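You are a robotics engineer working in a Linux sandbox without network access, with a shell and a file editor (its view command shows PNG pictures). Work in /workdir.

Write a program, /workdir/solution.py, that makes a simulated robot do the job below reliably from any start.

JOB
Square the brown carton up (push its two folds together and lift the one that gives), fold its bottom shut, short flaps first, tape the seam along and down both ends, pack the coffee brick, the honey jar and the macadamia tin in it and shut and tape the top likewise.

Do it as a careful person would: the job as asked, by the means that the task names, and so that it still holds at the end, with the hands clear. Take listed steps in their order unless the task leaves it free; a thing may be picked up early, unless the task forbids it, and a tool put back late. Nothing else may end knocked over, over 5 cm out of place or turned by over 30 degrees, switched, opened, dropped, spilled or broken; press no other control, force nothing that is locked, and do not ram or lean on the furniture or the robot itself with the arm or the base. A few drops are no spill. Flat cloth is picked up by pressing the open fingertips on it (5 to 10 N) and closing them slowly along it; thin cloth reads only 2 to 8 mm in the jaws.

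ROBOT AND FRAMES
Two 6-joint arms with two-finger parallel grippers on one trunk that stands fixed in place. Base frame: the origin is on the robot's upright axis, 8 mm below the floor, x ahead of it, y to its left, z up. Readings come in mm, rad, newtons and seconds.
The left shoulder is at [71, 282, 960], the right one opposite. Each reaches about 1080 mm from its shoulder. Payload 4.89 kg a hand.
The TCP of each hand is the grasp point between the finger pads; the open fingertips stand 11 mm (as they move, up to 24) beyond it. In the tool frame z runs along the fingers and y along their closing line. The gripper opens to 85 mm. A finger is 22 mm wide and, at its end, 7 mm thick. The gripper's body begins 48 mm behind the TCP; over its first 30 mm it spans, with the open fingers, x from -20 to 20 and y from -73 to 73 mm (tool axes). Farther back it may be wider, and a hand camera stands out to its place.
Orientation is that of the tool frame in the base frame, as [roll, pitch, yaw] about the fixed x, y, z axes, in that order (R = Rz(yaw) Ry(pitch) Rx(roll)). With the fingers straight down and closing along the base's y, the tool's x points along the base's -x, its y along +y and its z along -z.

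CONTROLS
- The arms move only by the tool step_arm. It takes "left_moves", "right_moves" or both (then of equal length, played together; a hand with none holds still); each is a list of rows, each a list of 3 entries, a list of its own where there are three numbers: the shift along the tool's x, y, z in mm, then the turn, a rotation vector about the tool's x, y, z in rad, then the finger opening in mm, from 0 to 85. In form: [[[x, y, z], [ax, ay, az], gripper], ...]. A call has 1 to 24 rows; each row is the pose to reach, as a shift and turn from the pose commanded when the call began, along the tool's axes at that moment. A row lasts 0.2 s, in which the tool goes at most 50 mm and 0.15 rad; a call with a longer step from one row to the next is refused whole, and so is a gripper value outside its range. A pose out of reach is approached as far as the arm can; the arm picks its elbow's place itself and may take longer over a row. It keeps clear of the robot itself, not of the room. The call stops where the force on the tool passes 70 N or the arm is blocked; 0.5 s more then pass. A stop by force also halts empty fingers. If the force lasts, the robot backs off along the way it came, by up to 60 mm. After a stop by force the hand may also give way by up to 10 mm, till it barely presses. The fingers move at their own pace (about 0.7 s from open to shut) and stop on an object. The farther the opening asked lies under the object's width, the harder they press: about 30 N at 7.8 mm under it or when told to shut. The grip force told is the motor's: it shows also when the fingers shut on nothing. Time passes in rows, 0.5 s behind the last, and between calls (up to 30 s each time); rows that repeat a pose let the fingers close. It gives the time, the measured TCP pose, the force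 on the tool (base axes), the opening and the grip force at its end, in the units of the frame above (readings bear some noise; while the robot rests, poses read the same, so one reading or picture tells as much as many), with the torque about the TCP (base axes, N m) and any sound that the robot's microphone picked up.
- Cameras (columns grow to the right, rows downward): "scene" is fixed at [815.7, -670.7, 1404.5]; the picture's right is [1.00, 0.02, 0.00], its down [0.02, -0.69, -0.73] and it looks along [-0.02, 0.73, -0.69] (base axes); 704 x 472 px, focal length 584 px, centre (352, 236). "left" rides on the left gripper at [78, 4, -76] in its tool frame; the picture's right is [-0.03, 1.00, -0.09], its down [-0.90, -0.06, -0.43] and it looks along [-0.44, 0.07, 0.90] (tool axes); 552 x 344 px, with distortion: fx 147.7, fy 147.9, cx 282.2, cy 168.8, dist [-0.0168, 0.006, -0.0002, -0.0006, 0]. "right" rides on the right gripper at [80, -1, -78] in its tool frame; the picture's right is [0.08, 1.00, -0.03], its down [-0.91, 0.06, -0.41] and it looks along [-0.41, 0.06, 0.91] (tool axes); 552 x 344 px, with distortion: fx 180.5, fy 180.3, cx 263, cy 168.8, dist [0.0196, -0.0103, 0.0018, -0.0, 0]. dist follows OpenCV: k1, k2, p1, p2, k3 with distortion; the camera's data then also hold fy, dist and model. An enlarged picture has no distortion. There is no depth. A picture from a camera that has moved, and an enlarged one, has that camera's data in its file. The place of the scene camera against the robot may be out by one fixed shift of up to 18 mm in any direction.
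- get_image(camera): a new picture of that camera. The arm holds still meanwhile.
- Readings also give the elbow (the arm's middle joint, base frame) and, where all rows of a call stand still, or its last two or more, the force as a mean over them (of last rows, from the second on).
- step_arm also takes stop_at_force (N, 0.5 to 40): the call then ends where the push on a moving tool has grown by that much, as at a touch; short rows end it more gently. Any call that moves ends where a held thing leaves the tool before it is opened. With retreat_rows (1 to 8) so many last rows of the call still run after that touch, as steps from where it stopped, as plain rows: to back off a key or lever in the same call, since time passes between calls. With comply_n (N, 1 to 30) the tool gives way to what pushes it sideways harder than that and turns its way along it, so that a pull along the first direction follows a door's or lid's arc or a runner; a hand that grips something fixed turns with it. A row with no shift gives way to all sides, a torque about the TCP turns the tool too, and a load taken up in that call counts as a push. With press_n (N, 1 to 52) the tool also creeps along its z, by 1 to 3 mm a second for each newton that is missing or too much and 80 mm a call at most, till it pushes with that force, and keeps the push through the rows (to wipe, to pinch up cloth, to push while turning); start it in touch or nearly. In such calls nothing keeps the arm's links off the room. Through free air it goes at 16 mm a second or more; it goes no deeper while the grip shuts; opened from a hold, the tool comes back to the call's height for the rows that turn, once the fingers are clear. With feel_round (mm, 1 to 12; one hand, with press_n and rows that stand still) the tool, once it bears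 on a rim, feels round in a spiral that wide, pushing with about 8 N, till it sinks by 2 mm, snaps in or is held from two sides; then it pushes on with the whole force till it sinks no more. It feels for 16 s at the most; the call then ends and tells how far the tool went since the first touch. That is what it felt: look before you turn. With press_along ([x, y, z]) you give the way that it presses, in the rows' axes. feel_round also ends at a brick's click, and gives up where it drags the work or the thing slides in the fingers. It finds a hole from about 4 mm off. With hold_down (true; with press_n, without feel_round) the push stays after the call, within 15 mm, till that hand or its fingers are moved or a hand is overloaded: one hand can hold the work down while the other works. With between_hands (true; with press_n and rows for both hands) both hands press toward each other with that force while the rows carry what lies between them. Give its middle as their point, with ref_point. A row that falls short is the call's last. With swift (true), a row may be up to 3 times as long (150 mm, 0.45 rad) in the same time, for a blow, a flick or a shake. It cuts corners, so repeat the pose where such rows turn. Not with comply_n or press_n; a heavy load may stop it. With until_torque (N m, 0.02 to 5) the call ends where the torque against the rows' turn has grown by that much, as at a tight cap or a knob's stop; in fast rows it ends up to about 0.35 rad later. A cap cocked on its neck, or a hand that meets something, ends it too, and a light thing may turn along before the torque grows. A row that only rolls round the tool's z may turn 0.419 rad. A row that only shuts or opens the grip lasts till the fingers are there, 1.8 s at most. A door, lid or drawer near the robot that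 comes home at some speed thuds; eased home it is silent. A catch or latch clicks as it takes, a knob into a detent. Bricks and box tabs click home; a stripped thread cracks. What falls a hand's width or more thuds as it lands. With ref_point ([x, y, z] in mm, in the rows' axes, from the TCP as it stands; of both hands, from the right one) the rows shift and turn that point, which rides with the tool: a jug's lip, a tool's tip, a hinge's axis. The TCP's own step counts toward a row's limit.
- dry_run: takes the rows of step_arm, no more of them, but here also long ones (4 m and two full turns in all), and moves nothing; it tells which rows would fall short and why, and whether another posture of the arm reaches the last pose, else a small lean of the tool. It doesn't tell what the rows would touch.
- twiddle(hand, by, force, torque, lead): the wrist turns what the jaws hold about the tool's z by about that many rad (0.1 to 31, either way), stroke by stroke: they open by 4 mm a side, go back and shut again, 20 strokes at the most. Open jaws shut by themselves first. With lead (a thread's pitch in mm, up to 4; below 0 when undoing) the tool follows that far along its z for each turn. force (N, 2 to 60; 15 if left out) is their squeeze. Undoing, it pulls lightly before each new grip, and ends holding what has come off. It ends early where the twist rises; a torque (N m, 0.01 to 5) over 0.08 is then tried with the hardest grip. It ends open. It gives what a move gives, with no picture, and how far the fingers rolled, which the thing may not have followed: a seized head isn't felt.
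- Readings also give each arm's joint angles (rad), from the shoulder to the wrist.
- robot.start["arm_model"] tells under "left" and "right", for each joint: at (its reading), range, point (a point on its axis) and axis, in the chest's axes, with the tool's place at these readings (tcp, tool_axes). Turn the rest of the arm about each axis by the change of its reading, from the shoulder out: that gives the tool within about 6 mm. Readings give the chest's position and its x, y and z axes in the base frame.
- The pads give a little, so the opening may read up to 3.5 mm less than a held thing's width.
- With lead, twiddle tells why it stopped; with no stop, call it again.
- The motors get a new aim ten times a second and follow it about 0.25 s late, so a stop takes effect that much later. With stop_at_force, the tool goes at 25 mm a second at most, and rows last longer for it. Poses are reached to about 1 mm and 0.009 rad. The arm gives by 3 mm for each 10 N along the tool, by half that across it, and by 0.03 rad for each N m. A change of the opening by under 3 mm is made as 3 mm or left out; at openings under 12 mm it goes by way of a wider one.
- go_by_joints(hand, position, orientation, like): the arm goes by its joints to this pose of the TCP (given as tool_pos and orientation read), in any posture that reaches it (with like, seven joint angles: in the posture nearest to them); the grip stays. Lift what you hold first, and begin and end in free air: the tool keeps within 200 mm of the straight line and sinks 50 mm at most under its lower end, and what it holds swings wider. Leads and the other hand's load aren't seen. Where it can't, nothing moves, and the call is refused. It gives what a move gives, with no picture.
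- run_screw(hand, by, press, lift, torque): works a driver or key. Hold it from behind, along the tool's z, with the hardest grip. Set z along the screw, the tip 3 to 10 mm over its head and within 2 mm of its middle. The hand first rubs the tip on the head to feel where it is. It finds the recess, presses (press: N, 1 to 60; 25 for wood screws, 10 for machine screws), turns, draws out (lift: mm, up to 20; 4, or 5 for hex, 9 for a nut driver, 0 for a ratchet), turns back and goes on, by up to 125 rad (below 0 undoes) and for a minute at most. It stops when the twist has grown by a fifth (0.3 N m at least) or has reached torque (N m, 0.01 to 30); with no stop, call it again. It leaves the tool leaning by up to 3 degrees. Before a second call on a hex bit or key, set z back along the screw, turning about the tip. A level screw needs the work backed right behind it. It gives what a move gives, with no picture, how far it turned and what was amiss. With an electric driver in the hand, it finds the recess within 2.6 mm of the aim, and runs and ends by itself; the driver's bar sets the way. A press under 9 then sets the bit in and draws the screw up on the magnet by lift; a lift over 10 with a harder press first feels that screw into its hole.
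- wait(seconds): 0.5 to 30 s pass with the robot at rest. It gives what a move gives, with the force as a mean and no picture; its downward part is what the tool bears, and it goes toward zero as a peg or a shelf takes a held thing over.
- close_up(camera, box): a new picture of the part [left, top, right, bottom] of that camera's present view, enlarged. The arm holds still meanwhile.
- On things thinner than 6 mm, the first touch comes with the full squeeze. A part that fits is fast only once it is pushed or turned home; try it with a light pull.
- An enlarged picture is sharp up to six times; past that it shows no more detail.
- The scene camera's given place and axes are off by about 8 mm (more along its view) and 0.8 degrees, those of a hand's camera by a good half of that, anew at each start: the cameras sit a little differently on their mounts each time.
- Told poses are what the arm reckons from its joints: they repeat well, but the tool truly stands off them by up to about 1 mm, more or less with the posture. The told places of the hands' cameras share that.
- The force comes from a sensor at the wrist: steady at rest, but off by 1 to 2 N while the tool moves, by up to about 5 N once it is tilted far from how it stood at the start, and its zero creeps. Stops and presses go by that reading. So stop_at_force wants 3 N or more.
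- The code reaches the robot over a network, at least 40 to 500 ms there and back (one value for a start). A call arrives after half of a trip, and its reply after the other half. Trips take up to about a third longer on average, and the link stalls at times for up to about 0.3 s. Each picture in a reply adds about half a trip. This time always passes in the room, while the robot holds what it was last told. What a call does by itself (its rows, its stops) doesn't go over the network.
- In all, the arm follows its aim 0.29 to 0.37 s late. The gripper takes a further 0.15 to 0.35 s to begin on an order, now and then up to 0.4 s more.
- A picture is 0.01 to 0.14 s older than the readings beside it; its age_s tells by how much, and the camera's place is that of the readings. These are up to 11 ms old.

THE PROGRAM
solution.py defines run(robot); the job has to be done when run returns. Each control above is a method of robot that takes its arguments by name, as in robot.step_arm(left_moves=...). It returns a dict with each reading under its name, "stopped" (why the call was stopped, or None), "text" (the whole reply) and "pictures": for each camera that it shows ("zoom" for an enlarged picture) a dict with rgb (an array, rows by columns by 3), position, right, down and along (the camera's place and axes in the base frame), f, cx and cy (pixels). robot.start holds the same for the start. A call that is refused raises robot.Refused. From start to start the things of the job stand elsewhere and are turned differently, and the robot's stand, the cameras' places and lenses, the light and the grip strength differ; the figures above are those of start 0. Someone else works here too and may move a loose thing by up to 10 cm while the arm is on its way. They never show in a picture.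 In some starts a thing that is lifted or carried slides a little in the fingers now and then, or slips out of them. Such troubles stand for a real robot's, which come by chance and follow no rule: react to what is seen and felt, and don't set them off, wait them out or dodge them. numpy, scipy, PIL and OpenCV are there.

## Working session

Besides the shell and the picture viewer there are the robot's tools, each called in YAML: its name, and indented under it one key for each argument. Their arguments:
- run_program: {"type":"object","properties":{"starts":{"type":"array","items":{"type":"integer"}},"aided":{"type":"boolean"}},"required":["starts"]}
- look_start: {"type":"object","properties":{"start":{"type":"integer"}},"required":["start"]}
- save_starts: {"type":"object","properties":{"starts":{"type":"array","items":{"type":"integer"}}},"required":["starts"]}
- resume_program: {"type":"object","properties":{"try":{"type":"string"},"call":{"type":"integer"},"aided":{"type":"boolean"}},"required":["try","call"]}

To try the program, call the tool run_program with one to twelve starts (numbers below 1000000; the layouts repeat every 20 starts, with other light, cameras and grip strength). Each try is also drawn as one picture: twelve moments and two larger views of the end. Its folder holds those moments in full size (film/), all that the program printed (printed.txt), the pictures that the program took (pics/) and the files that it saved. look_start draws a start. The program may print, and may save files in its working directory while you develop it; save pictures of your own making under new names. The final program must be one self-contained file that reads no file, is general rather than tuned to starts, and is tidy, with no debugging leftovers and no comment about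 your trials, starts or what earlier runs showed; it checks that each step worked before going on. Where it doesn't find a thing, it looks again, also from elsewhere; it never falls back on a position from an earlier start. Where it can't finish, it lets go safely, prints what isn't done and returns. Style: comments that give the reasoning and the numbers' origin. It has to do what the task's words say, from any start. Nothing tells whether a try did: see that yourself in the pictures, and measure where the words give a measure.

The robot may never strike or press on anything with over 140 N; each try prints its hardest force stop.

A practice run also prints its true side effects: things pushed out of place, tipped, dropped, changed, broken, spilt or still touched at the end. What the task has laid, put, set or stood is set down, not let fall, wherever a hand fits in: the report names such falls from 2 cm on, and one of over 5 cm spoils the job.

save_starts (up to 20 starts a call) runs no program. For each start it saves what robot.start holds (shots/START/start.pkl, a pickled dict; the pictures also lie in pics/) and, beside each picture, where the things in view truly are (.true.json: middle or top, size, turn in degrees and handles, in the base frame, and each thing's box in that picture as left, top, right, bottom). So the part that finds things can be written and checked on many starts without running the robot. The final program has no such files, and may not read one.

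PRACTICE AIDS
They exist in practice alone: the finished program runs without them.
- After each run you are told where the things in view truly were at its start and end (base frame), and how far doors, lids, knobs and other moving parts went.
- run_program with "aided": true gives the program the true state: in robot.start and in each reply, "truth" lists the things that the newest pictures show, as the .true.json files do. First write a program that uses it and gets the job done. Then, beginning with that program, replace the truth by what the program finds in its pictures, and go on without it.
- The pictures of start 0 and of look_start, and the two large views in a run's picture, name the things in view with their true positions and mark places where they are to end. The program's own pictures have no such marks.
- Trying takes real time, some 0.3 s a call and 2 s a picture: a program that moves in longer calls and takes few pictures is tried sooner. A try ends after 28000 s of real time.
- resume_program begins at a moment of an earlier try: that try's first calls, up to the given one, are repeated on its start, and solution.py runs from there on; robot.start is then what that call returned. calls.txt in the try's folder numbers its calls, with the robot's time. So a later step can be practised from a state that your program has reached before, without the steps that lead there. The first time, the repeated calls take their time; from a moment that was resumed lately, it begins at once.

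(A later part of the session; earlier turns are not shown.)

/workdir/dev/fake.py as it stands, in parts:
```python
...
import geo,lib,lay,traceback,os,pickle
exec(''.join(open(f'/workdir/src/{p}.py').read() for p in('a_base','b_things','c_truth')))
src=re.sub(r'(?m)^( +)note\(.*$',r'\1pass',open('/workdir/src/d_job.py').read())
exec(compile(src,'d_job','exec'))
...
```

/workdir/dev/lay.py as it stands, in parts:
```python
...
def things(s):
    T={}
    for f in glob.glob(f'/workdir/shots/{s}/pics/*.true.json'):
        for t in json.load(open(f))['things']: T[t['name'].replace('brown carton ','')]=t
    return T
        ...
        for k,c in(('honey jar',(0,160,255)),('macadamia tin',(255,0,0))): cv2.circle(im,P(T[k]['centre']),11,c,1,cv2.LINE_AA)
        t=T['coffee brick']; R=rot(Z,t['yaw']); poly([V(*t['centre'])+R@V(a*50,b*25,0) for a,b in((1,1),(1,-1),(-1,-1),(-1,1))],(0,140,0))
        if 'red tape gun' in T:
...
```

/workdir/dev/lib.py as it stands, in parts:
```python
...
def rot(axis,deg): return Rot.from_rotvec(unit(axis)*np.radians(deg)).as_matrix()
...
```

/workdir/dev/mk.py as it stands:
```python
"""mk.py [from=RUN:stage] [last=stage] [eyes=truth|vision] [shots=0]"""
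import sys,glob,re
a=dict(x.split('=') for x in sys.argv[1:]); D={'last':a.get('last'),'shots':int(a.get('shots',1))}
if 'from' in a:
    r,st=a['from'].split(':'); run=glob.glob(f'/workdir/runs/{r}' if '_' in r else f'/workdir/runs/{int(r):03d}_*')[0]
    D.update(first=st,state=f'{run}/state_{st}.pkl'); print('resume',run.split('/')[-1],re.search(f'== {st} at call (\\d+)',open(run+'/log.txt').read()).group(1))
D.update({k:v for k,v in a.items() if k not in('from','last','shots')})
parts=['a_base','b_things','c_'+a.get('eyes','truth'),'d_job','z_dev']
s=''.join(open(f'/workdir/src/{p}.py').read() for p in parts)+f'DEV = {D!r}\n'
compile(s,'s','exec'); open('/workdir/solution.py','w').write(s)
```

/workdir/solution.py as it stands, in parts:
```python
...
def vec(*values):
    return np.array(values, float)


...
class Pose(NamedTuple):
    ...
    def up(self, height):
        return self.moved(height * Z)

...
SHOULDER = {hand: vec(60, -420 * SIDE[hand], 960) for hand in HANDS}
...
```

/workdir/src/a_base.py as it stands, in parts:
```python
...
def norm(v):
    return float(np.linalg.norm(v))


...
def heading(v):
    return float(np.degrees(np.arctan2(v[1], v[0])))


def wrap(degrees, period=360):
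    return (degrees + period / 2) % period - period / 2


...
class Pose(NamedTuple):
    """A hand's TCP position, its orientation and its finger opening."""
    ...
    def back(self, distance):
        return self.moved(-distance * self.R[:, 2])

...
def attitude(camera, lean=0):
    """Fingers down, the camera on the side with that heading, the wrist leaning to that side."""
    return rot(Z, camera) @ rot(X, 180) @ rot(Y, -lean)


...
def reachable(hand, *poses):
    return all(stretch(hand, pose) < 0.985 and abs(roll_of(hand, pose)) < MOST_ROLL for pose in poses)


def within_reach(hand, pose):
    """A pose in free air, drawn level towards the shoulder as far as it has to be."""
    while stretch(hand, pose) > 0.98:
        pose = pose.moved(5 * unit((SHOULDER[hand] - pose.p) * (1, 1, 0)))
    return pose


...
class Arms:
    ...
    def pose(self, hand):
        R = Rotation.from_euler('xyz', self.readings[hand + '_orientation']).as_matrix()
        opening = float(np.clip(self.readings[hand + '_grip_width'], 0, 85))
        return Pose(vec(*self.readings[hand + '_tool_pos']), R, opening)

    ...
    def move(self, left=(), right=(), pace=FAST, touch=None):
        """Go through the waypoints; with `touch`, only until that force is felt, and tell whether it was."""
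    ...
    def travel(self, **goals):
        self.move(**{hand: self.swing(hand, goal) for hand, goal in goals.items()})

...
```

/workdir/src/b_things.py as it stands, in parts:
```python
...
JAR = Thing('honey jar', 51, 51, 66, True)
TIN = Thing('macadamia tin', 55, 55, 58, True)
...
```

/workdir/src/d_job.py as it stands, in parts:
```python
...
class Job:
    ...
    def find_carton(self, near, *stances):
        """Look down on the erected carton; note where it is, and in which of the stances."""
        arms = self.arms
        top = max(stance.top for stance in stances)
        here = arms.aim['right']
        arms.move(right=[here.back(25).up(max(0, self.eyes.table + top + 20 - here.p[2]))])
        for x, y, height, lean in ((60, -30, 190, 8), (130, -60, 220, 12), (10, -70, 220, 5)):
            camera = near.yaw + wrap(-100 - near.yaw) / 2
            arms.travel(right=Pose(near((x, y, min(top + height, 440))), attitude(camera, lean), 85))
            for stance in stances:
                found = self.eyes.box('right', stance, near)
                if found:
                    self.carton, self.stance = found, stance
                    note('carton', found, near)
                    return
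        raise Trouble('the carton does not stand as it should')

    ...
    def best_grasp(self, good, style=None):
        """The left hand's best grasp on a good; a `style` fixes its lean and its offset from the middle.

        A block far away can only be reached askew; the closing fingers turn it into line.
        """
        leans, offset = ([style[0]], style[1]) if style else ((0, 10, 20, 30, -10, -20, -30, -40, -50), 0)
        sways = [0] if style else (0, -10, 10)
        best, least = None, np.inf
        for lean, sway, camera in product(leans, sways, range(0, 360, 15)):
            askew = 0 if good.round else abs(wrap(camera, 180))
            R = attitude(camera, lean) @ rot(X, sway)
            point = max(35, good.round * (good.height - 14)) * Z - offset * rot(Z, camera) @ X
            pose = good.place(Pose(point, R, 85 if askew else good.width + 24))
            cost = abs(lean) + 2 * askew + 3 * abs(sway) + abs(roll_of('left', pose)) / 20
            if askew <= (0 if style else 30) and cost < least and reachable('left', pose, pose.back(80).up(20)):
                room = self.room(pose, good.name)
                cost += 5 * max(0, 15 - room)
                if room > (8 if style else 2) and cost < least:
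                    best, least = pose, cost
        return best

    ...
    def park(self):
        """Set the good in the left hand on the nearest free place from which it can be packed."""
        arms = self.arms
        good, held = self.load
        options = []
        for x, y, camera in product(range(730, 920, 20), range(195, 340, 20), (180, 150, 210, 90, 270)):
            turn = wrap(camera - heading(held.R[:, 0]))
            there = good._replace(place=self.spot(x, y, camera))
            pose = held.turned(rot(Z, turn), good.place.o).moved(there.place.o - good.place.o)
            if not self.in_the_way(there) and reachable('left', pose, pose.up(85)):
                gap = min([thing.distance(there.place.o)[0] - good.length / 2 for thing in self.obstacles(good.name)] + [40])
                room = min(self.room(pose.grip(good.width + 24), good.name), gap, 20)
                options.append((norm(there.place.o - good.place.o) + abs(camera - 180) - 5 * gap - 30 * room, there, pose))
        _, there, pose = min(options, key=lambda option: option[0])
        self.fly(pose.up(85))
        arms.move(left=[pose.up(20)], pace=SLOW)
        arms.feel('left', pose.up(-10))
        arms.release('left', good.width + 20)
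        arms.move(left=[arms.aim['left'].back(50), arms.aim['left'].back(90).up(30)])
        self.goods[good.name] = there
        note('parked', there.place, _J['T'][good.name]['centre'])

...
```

```bash
cd /workdir && python3 - <<'E'
s=open('src/d_job.py').read()
s=s.replace("arms.move(right=[here.back(25).up(max(0, self.eyes.table + top + 20 - here.p[2]))])","arms.move(right=[within_reach('right', here.back(25).up(max(0, self.eyes.table + top + 20 - here.p[2])))])")
s=s.replace("arms.travel(right=Pose(near((x, y, min(top + height, 440))), attitude(camera, lean), 85))","arms.travel(right=within_reach('right', Pose(near((x, y, min(top + height, 430))), attitude(camera, lean), 85)))")
s=s.replace("arms.move(left=[arms.aim['left'].back(50), arms.aim['left'].back(90).up(30)])","arms.move(left=[arms.aim['left'].back(50), arms.aim['left'].back(80).up(20)])").replace("reachable('left', pose, pose.up(85))","reachable('left', pose, pose.up(85), pose.back(80).up(25))")
open('src/d_job.py','w').write(s)
import sys; sys.path.insert(0,'dev')
import lay
exec(''.join(open(f'/workdir/src/{p}.py').read() for p in('a_base','b_things')))
for s in range(20):
    T=lay.things(s); t=T['coffee brick']; d=vec(*t['centre'])-SHOULDER['left']; print(s,int(norm(d[:2])),int(abs(wrap(t['yaw']-heading(d),180))),[int(norm((vec(*T[n]['centre'])-SHOULDER['left'])[:2])) for n in(JAR.name,TIN.name)],end='; ')
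print()
for off in (60,45,30,0):
  o=[]
  for lean,sway in ((30,0),(30,10),(30,20),(-50,0),(-50,10),(-50,20),(-60,10),(0,20),(0,30)):
    best=0
    for sg in(1,-1):
      for sw in(sway,-sway):
        R=attitude(sg*off+180*(lean>=0),lean)@rot(X,sw)
        best=max([best]+[r for r in range(850,1200,10) if reachable('left',Pose(vec(60+r,420,775),R,0))])
    o.append(best)
  print(off,o)
E
```

```text
0 717 63 [960, 804]; 1 838 23 [824, 681]; 2 969 56 [705, 794]; 3 1025 82 [886, 830]; 4 924 4 [743, 809]; 5 905 3 [802, 756]; 6 935 49 [760, 866]; 7 932 57 [807, 800]; 8 879 30 [729, 724]; 9 988 49 [874, 817]; 10 760 45 [793, 836]; 11 824 88 [748, 954]; 12 880 34 [755, 968]; 13 969 49 [820, 844]; 14 957 12 [862, 784]; 15 892 52 [787, 637]; 16 1022 60 [897, 700]; 17 999 15 [762, 749]; 18 791 30 [636, 919]; 19 843 65 [873, 720]; 
60 [960, 1000, 1020, 980, 1010, 1030, 1010, 980, 1000]
45 [990, 1010, 1030, 1010, 1030, 1050, 1030, 960, 990]
30 [1000, 1020, 1030, 1040, 1050, 1060, 1050, 950, 960]
0 [1020, 1020, 1010, 0, 1030, 1040, 880, 900, 900]
```

```bash
cd /workdir && sed -i 's/else (0, -10, 10)/else (0, -10, 10, -20, 20)/' src/d_job.py && python3 dev/fake.py 3 16; python3 dev/mk.py shots=1
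```

```text
3 t 774; 16 t 766; 
stretch 0.99 fly:258<435l L16 | 0.99 pack_good:446<411l L16 | 0.989 pack_good:441<411l L16 | 0.979 find_carton:83<371r L3 | 0.979 find_carton:86<396r L3 | 0.978 find_carton:86<371r L16 | 0.978 find_carton:83<396r L3
roll 163 take_gun:550<596r L16 | 163 take_gun:554<596r L16 | 163 return_gun:561<631r L16 | 163 return_gun:562<631r L16 | 163 return_gun:563<631r L16
table 17.7 by_the_ends:344<356l L3 | 17.8 by_the_ends:344<354l L3 | 18.9 by_the_ends:344<356r L3 | 19.5 by_the_ends:344<354r L3 | 30.3 square:329l L3
owncam 17.4 lay_tape:606r L16 | 17.4 lay_tape:608r L16 | 17.4 lay_tape:609r L16 | 18.8 roll:579<610r L3 | 19.1 roll:582<610r L3
things 21.4 square:321lhon L3 | 25.5 square:321lmac L3 | 25.5 square:324lmac L3 | 30.9 square:324lhon L16 | 34.1 by_the_ends:344<362lhon L16
gap 12.9 fold_flaps:497<457 grip-grip L3 | 17.9 cut_tape:622 elbow-w3 L16 | 19.7 cut_tape:625 grip-roll L3 | 19.8 cut_tape:622 grip-roll L3 | 20.2 cut_tape:629 grip-roll L3
guntable 30.4 lay_tape:599 L3 | 41.6 cut_tape:618 L3 | 47 return_gun:561<631 L3 | 75.7 return_gun:560<631 L16 | 76.8 lay_tape:598 L16
```

```bash
cd /workdir && ls && wc -l src/*.py && cat src/a_base.py
```

```text
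dev
old
pics
runs
shots
solution.py
src
start0
state
view
  330 src/a_base.py
   61 src/b_things.py
   41 src/c_truth.py
  636 src/d_job.py
   67 src/z_dev.py
 1135 total
"""Erect a flat carton, tape its bottom, pack three goods in it and tape its top.

Units are mm, newtons and degrees.  Work on the carton is written in its own frame: x along its
length towards the robot's right, y across it away from the robot, z up from the table.
"""
import re
from itertools import product
from typing import NamedTuple

import cv2
import numpy as np
from scipy.optimize import least_squares
from scipy.spatial.transform import Rotation

HANDS = ('left', 'right')
SIDE = {'left': -1, 'right': 1}  # the end of the carton that each hand works at
X, Y, Z = np.eye(3)


class Trouble(Exception):
    """A step did not work out."""


class Slipped(Trouble):
    """The fingers missed a thing or lost it."""


# ---------------------------------------------------------------------------------- geometry

def vec(*values):
    return np.array(values, float)


def norm(v):
    return float(np.linalg.norm(v))


def unit(v):
    return v / norm(v)


def sin(degrees):
    return np.sin(np.radians(degrees))


def cos(degrees):
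    return np.cos(np.radians(degrees))


def heading(v):
    return float(np.degrees(np.arctan2(v[1], v[0])))


def wrap(degrees, period=360):
    return (degrees + period / 2) % period - period / 2


def rot(axis, degrees):
    return Rotation.from_rotvec(unit(axis) * np.radians(degrees)).as_matrix()


def rotvec(matrix):
    return Rotation.from_matrix(matrix).as_rotvec()


def steps(first, last, most):
    """Even steps of at most `most`, from after `first` up to `last`."""
    return np.linspace(first, last, max(1, int(np.ceil(abs(last - first) / most))) + 1)[1:]


class Pose(NamedTuple):
    """A hand's TCP position, its orientation and its finger opening."""
    p: np.ndarray
    R: np.ndarray
    g: float

    def moved(self, shift):
        return self._replace(p=self.p + shift)

    def up(self, height):
        return self.moved(height * Z)

    def back(self, distance):
        return self.moved(-distance * self.R[:, 2])

    def grip(self, opening):
        return self._replace(g=opening)

    def turned(self, turn, about):
        return Pose(about + turn @ (self.p - about), turn @ self.R, self.g)

    def distance(self, other):
        return norm(other.p - self.p) + 200 * norm(rotvec(self.R.T @ other.R))

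    def towards(self, other, part):
        turn = Rotation.from_rotvec(part * rotvec(self.R.T @ other.R)).as_matrix()
        return Pose(self.p + part * (other.p - self.p), self.R @ turn, other.g)


class Place(NamedTuple):
    """An upright frame on the table.  Calling it takes a local point or pose to the base frame."""
    o: np.ndarray
    yaw: float

    @property
    def R(self):
        return rot(Z, self.yaw)

    def __call__(self, local):
        if isinstance(local, Pose):
            return Pose(self(local.p), self.R @ local.R, local.g)
        return self.o + np.asarray(local, float) @ self.R.T

    def local(self, point):
        return (point - self.o) @ self.R

    def shifted(self, x, y=0):
        return Place(self((x, y, 0)), self.yaw)

    def towards(self, other, part):
        return Place(self.o + part * (other.o - self.o), self.yaw + part * wrap(other.yaw - self.yaw))


# ------------------------------------------------------------------------ the arms and hands

FINGER = 11  # half a finger's width


def attitude(camera, lean=0):
    """Fingers down, the camera on the side with that heading, the wrist leaning to that side."""
    return rot(Z, camera) @ rot(X, 180) @ rot(Y, -lean)


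def finger_length(opening):
    """How far the fingertips stand beyond the TCP; the linkage draws them in as it opens."""
    return float(np.interp(opening, (0, 30, 45, 60, 75, 85), (24, 23.7, 22, 19, 15, 11.2)))


def tips_at(point, R, opening, edge=0):
    """The pose with the fingertips at a point: their camera-side edge (1), the other (-1) or the middle."""
    return Pose(vec(*point) - R @ vec(edge * FINGER, 0, finger_length(opening)), R, opening)


def hand_points(pose):
    """Corners of the fingertips, the finger linkage, the camera and the block opposite to it."""
    half = pose.g / 2
    parts = [(x, half + 7, finger_length(pose.g)) for x in (-11, 11)] + [(x, half + 18, -20) for x in (-14, 14)]
    parts += [(x, half + 31, -48) for x in (-20, 20)] + [(x, 20, z) for x in (64, 98) for z in (-60, -94)] + [(-57, 20, -105)]
    return pose.p + np.array([(x, side * y, z) for x, y, z in parts for side in (-1, 1)]) @ pose.R.T


# Link lengths from robot.start['arm_model']; the left arm mirrors the right one.
SHOULDER = {hand: vec(60, -420 * SIDE[hand], 960) for hand in HANDS}
ARM_LENGTH, WRIST_ASIDE, WRIST_LINK, HAND_LENGTH = 425 + 392, 134, 100, 242
MOST_ROLL = 172  # the last joint ends at 175 degrees either way


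def wrist_link(hand, p, fingers):
    """Where the forearm ends (from the shoulder), and the direction of the link that follows it."""
    wrist = p - HAND_LENGTH * fingers - SHOULDER[hand]
    aside = np.degrees(np.arcsin(min(1, WRIST_ASIDE / norm(wrist[:2]))))
    across = rot(Z, heading(wrist) - SIDE[hand] * aside) @ Y
    link = unit(np.cross(fingers, across))
    return wrist - WRIST_LINK * link - (wrist @ across) * across, link


def roll_of(hand, pose):
    """The angle of the last joint in a pose."""
    link = wrist_link(hand, pose.p, pose.R[:, 2])[1]
    return heading((-link @ pose.R[:, 0], link @ pose.R[:, 1]))


def rolled(hand, p, fingers, roll):
    """The orientation with the fingers pointing that way and the last joint at that angle."""
    link = wrist_link(hand, p, fingers)[1]
    return np.column_stack([-link, np.cross(link, fingers), fingers]) @ rot(Z, roll)


def stretch(hand, pose):
    """How straight the arm is in a pose: 1 is the end of its reach."""
    return norm(wrist_link(hand, pose.p, pose.R[:, 2])[0]) / ARM_LENGTH


def reachable(hand, *poses):
    return all(stretch(hand, pose) < 0.985 and abs(roll_of(hand, pose)) < MOST_ROLL for pose in poses)


def within_reach(hand, pose):
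    """A pose in free air, drawn level towards the shoulder as far as it has to be."""
    while stretch(hand, pose) > 0.98:
        pose = pose.moved(5 * unit((SHOULDER[hand] - pose.p) * (1, 1, 0)))
    return pose


# Row lengths.  A stop takes effect 0.3 s late and the arm is about 3 N/mm stiff, so only at
# the slow pace does a touch that was not expected stay harmless.
FAST, STEADY, SLOW = 48, 24, 8


class Arms:
    """Moves both hands through poses in the base frame and keeps the newest readings."""

    def __init__(self, robot):
        self.robot = robot
        self.readings = dict(robot.start)
        self.heard = []
        self.holding = {}  # the least width of what each hand holds
        self.aim = {hand: self.pose(hand) for hand in HANDS}  # where each hand is meant to be
        self.sent = dict(self.aim)  # what the robot's rows count from: a stop resets it for both hands

    def call(self, control, **arguments):
        reply = getattr(self.robot, control)(**arguments)
        self.readings.update(reply)
        for line in re.findall(r'^heard:(.*)$', reply['text'], re.M):
            self.heard += re.findall(r'\w+', line)
        return reply

    def pose(self, hand):
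        R = Rotation.from_euler('xyz', self.readings[hand + '_orientation']).as_matrix()
        opening = float(np.clip(self.readings[hand + '_grip_width'], 0, 85))
        return Pose(vec(*self.readings[hand + '_tool_pos']), R, opening)

    def force(self, hand):
        return vec(*self.readings[hand + '_wrist_force'])

    def rows(self, ways, pace):
        """Cut the ways into rows; both hands pass their n-th waypoints together."""
        rows, here = [], dict(self.aim)
        most_turn = min(0.145, pace / 130)
        for i in range(max(map(len, ways.values()))):
            goal = {hand: way[i] if i < len(way) else here[hand] for hand, way in ways.items()}
            need = max(max(norm(goal[h].p - here[h].p) / pace, norm(rotvec(here[h].R.T @ goal[h].R)) / most_turn)
                       for h in HANDS)
            count = max(1, int(np.ceil(need)))
            rows += [{h: here[h].towards(goal[h], (k + 1) / count) for h in HANDS} for k in range(count)]
            here = goal
        return rows

    def move(self, left=(), right=(), pace=FAST, touch=None):
        """Go through the waypoints; with `touch`, only until that force is felt, and tell whether it was."""
        ways = {'left': list(left), 'right': list(right)}
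        rows = self.rows(ways, pace)
        while rows:
            batch = rows[:24]
            arguments = {} if touch is None else {'stop_at_force': touch}
            for hand, (p, R, _) in self.sent.items():
                arguments[hand + '_moves'] = [
                    [(R.T @ (row[hand].p - p)).tolist(), rotvec(R.T @ row[hand].R).tolist(), float(row[hand].g)]
                    for row in batch]
            reply = self.call('step_arm', **arguments)
            why = reply['stopped'] or ('out of reach' in reply['text'] and 'a pose is out of reach')
            if not why:
                self.aim, self.sent, rows = dict(batch[-1]), dict(batch[-1]), rows[24:]
                self.check_holds()
                continue
            done = int(np.argmin([sum(row[h].distance(self.pose(h)) for h in HANDS) for row in batch]))
            self.sent = {hand: self.pose(hand).grip(batch[done][hand].g) for hand in HANDS}
            self.aim.update({hand: self.sent[hand] for hand in HANDS if ways[hand]})
            self.check_holds()
            if 'held thing' in why:  # also told when a finger leaves card that it only pressed on
                rows = rows[min(done + 1, len(rows) - 1):] if pace < FAST / 2 else rows[done:]
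            elif touch and reply['stopped']:
                return True
            else:
                raise Trouble(why)
        return False

    def ease(self, **ways):
        """Go through waypoints near things, and stop at a touch that was not meant."""
        if self.move(pace=5, touch=15, **ways):
            raise Trouble('a hand met something on its way')

    def feel(self, hand, goal):
        """Go towards a pose until something bears the hand; it stays there, and its pose is told."""
        if not self.move(pace=3, touch=4, **{hand: [goal]}):
            raise Trouble(f'the {hand} hand found nothing to rest on')
        self.aim[hand] = goal.up(self.pose(hand).p[2] - goal.p[2])
        return self.aim[hand]

    def check_holds(self):
        for hand, width in list(self.holding.items()):
            if self.pose(hand).g < width:
                del self.holding[hand]
                raise Slipped(f'the {hand} hand is empty')

    def swing(self, hand, goal, start=None):
        """A straight way to a pose on which the last joint turns round the side where it has no end stop."""
        start = start or self.aim[hand]
        rolls = roll_of(hand, start), roll_of(hand, goal)
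        way = []
        for part in np.arange(1, 6) / 6:
            p = start.towards(goal, part).p
            fingers = unit((1 - part) * start.R[:, 2] + part * goal.R[:, 2])
            way.append(Pose(p, rolled(hand, p, fingers, np.interp(part, (0, 1), rolls)), goal.g))
        return way + [goal]

    def travel(self, **goals):
        self.move(**{hand: self.swing(hand, goal) for hand, goal in goals.items()})

    def set_grip(self, hand, opening):
        """Open or shut the fingers in place and tell the opening that they come to."""
        self.move(**{hand: [self.aim[hand].grip(opening)] * 2})
        return self.pose(hand).g

    def grasp(self, hand, width, squeeze):
        """Shut the fingers by `squeeze` under a thing's width; from now on, losing it raises Slipped."""
        self.holding[hand] = width - 5  # the pads give up to 3.5 mm
        self.set_grip(hand, width - squeeze)

    def release(self, hand, opening):
        self.holding.pop(hand, None)
        self.set_grip(hand, opening)

    def press(self, hands, way, newtons, zero, limit, stiffness=3.5):
        """Creep that way until each hand pushes with that force over its `zero` reading.

        Unlike a stop by force this leaves the other hand's hold alone.
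        """
        start = dict(self.aim)
        for _ in range(20):
            missing = {hand: newtons + (self.force(hand) - zero[hand]) @ way for hand in hands}
            if all(abs(lack) < 0.7 + 0.1 * newtons for lack in missing.values()):
                return
            if any((self.aim[hand].p - start[hand].p) @ way > limit for hand in hands):
                raise Trouble('there is nothing to press on')
            self.move(pace=SLOW, **{hand: [self.aim[hand].moved(way * np.clip(lack / stiffness, -5, 5))]
                                    for hand, lack in missing.items()})

    def picture(self, camera):
        return self.call('get_image', camera=camera)['pictures'][camera]
```

```bash
cd /workdir && cat src/b_things.py src/c_truth.py src/z_dev.py dev/mk.py dev/last.sh
```

```text
# -------------------------------------------------------------------------------- the things

# The carton as measured with the hands.  Flat, it runs from its left fold over the hinge between
# the lower walls to its right fold.  Erected, sizes go to the middle of the 4 mm board.
FLAT_LENGTH, FLAT_WIDTH, FLAT_HEIGHT = 360, 252, 12
LONG_WALL, SHORT_WALL, BOARD = 210, 150, 4
HALF_LENGTH, HALF_WIDTH, WALL_HEIGHT, FLAP = 107, 77, 102, 75


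class Stance(NamedTuple):
    """A way that the erected carton stands."""
    middle: float  # height of the middle of its walls
    top: float  # height of the rectangle that shows from above
    near: float  # that rectangle's sides
    far: float


TUBE = Stance(77, 157, -126, 126)
OPEN_ON_FLAPS = Stance(127, 251, -77, 77)
SHUT_ON_FLAPS = Stance(127, 180, -78, 78)
ON_SIDE = Stance(77, 157, -126, 52)
OPEN_ON_BOTTOM = Stance(53, 177, -77, 77)
SHUT_ON_BOTTOM = Stance(53, 106, -78, 78)


class Thing(NamedTuple):
    """A block or an upright cylinder on the table."""
    name: str
    length: float
    width: float
    height: float
    round: bool = False
    place: Place = None

    def fallen(self):
        return self._replace(length=self.height, height=self.width, round=False)

    def distance(self, points):
        """How far points lie outside its footprint."""
        xy = np.abs(self.place.local(np.atleast_2d(points))[:, :2])
        if self.round:
            return np.hypot(*xy.T) - self.width / 2
        return np.hypot(*np.maximum(xy - (self.length / 2, self.width / 2), 0).T)


BRICK = Thing('coffee brick', 100, 50, 50)
JAR = Thing('honey jar', 51, 51, 66, True)
TIN = Thing('macadamia tin', 55, 55, 58, True)
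GOODS = {good.name: good for good in (BRICK, JAR, TIN)}
SLOTS = {BRICK.name: 0, JAR.name: 64, TIN.name: -64}  # along the carton, with even gaps

# The tape gun lies on its plate.  Its frame: x from the handle to the roller, y to the side where
# the tape comes off, z up; the origin is under the middle of its outline.
GUN_HEIGHT, GUN_HANDLE = 58, 22
GUN_OUTLINE = np.array([(-153, -31, 0), (-153, -9, 0), (-2, 45, 0), (36, 62, 0), (74, 45, 0), (154, -40, 0), (150, -63, 0)])
GUN_GRIP, GUN_TAIL = vec(-54, -20, 29), vec(-128, -20, 29)
GUN_ROLLER, ROLLER_RADIUS = vec(141.5, -50.5, 29), 12.5
# Taken at 45 degrees, the handle's tail rests against the palm, so the heavy head cannot droop.
GUN_HOLD = attitude(0, -45)


class Eyes:
    def __init__(self, arms):
        self.arms = arms
        self.table = 739

    def calibrate(self, hand):
        self.arms.picture(hand)

    def _t(self, hand, name):
        self.arms.picture(hand)
        if not any(t['name'] == name for t in self.arms.readings['truth']):
            print('NOT IN TRUTH', name)
        return _J['T'].get(name)

    def flat(self, hand):
        t = self._t(hand, 'brown carton')
        return t and Place(vec(*t['centre'][:2], self.table), t['yaw']).shifted(75)

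    def good(self, hand, name):
        t = self._t(hand, name)
        good = GOODS[name]
        return t and (good.fallen() if good.round and 45 < t['tilt'] < 135 else good)._replace(place=Place(vec(*t['centre'][:2], self.table), t['yaw']))

    def gun(self, hand):
        t = self._t(hand, 'red tape gun')
        return t and (Place(vec(*t['centre'][:2], self.table), t['yaw']).shifted(0, 40 * (t['tilt'] > 90)), t['tilt'] < 90)

    def box(self, hand, stance, near):
        t = self._t(hand, 'brown carton')
        T = _J['T']
        o = (vec(*t['centre']) + T['back wall']['centre']) / 2
        return Place(vec(*o[:2], self.table), near.yaw + wrap(t['yaw'] - near.yaw, 180)) if abs(o[2] - self.table - stance.middle) < 10 else None

    def roller(self):
        self.arms.picture('right')
        return (GUN_ROLLER - GUN_GRIP) @ GUN_HOLD

    def taped(self, hand, stance, place):
        return True


# ---- development tail
import sys, pickle, os, traceback
np.set_printoptions(precision=1, suppress=True, linewidth=200)
_J = {}
_call = Arms.call
def _counted(self, control, **k):
    r = _call(self, control, **k); _J['n'] += 1
    for t in r.get('truth') or []: _J['T'][t['name'].replace('brown carton ', '')] = t
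    if control in ('get_image', 'close_up'):
        pickle.dump(dict(pic=list(r['pictures'].values())[0], cam=k['camera'], truth=r.get('truth'), T=dict(_J['T']), pose={h: tuple(self.pose(h)) for h in HANDS}, stage=_J['stage'],
                         by=[f.name for f in traceback.extract_stack()[-6:-2]]), open(f"pic{_J['n']:04d}.pkl", 'wb'))
    ex = [l for l in r['text'].split('\n') if l.startswith('heard') and set(re.findall(r'\w+', l)) - {'heard', 'rip'}]
    if 'out of reach' in r['text']: print([l for l in r['text'].split('\n') if 'reach' in l])
    if ex or (r['stopped'] and 'stop_at_force' not in k): print(f"  [{_J['n']}]", (r['stopped'] or '')[:100], ex or '')
    return r
Arms.call = _counted
def _fmt(x):
    if isinstance(x, Place): return f"({x.o[0]:.0f},{x.o[1]:.0f},{x.yaw:.0f})"
    if isinstance(x, Pose): return f"P{x.p.round()}"
    if isinstance(x, (float, np.floating)): return f"{x:.1f}"
    if isinstance(x, dict): return ' '.join(_fmt(v) for v in x.values())
    if isinstance(x, (list, tuple, type({}.values()))): return ' '.join(map(_fmt, x))
    return str(x)
def note(*a):
    T = _J['T']; j = _J['job']; o = {k: t['now'] for k, t in T.items() if 'now' in t}; s = ''
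    live = {t['name'].replace('brown carton ', '') for t in j.arms.readings.get('truth') or []}
    if 'brown carton' in live:
        c = T['brown carton']; w = [o[k] for k in ('left wall', 'right wall') if k in live] + [180 - o[k] for k in ('back wall',) if k in live]
        s = f"th{w[0] if w else 0:.0f} " + ' '.join(e[0] + ':' + ','.join(f"{o[n]:.0f}" if (n := f'{q} {e} flap') in live else '?' for q in ('left', 'right', 'front', 'back')) for e in ('bottom', 'top'))
        if 'back wall' in live and w[0] > 60:
            m = j.box.local((vec(*c['centre']) + T['back wall']['centre']) / 2); s += f" box{m.round().astype(int)} {wrap(c['yaw'] - j.box.yaw, 180):.0f}/{c['tilt']}"
        else: s += f" c={[int(v) for v in c['centre']]} {c['yaw']:.0f}/{c['tilt']}"
    F = ' '.join(h[0].upper() + ','.join(f"{v:.0f}" for v in j.arms.force(h) @ j.box.R) for h in HANDS)
    print(_J['n'], _fmt(a), '|', s, F)
def shot(cam='scene'):
    if DEV.get('shots', 1): _J['job'].arms.picture(cam)
def _pack(x):
    if isinstance(x, (Pose, Place)): return ('#' + type(x).__name__, tuple(x))
    if isinstance(x, Good): return ('#Good', x.name)
    if isinstance(x, dict): return {_pack(k): _pack(v) for k, v in x.items()}
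    if isinstance(x, list): return [_pack(v) for v in x]
    return x
def _unpack(x):
    if isinstance(x, tuple) and len(x) == 2 and isinstance(x[0], str) and x[0][0] == '#':
        return next(g for g in GOODS if g.name == x[1]) if x[0] == '#Good' else globals()[x[0][1:]](*x[1])
    if isinstance(x, dict): return {_unpack(k): _unpack(v) for k, v in x.items()}
    if isinstance(x, list): return [_unpack(v) for v in x]
    return x
def run(robot):
    sys.stdout = open('log.txt', 'w', buffering=1)
    _J.update(n=0, T={}, stage=''); job = _J['job'] = Job(robot); names = list(Job.STEPS)
    first = DEV.get('first') or names[0]
    if DEV.get('state'):
        S = _unpack(pickle.load(open(DEV['state'], 'rb'))); _J['n'] = S['n']; _J['T'] = S['T']
        job.__dict__.update(S['job']); job.eyes.__dict__.update(S['eyes']); job.arms.aim = S['aim']; job.arms.sent = S['sent']; job.arms.picture('scene')
    for name in names[names.index(first):names.index(DEV.get('last') or names[-1]) + 1] + [None]:
        nxt = name or (names + ['end'])[names.index(_J['stage']) + 1]
        pickle.dump(_pack(dict(n=_J['n'], T=_J['T'], job={k: v for k, v in job.__dict__.items() if k not in ('arms', 'eyes')}, eyes={k: v for k, v in job.eyes.__dict__.items() if k != 'arms'},
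                               aim=job.arms.aim, sent=job.arms.sent)), open(f'state_{nxt}.pkl', 'wb'))
        print(f"== {nxt} at call {_J['n']} t={job.arms.readings['time_s']}")
        if not name: break
        _J['stage'] = name
        try: getattr(job, name.rstrip('2'))()
        except Exception as e:
            print('FAIL', repr(e)[:300], [f'{f.name}:{f.lineno}' for f in traceback.extract_tb(e.__traceback__)][1:]); job.arms.picture('scene'); note('fail'); break
"""mk.py [from=RUN:stage] [last=stage] [eyes=truth|vision] [shots=0]"""
import sys,glob,re
a=dict(x.split('=') for x in sys.argv[1:]); D={'last':a.get('last'),'shots':int(a.get('shots',1))}
if 'from' in a:
    r,st=a['from'].split(':'); run=glob.glob(f'/workdir/runs/{r}' if '_' in r else f'/workdir/runs/{int(r):03d}_*')[0]
    D.update(first=st,state=f'{run}/state_{st}.pkl'); print('resume',run.split('/')[-1],re.search(f'== {st} at call (\\d+)',open(run+'/log.txt').read()).group(1))
D.update({k:v for k,v in a.items() if k not in('from','last','shots')})
parts=['a_base','b_things','c_'+a.get('eyes','truth'),'d_job','z_dev']
s=''.join(open(f'/workdir/src/{p}.py').read() for p in parts)+f'DEV = {D!r}\n'
compile(s,'s','exec'); open('/workdir/solution.py','w').write(s)
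cd /workdir; r=$(ls -d runs/* | tail -1); echo $r; cat $r/log.txt | cut -c1-${1:-170}; tail -1 $r/calls.txt
```

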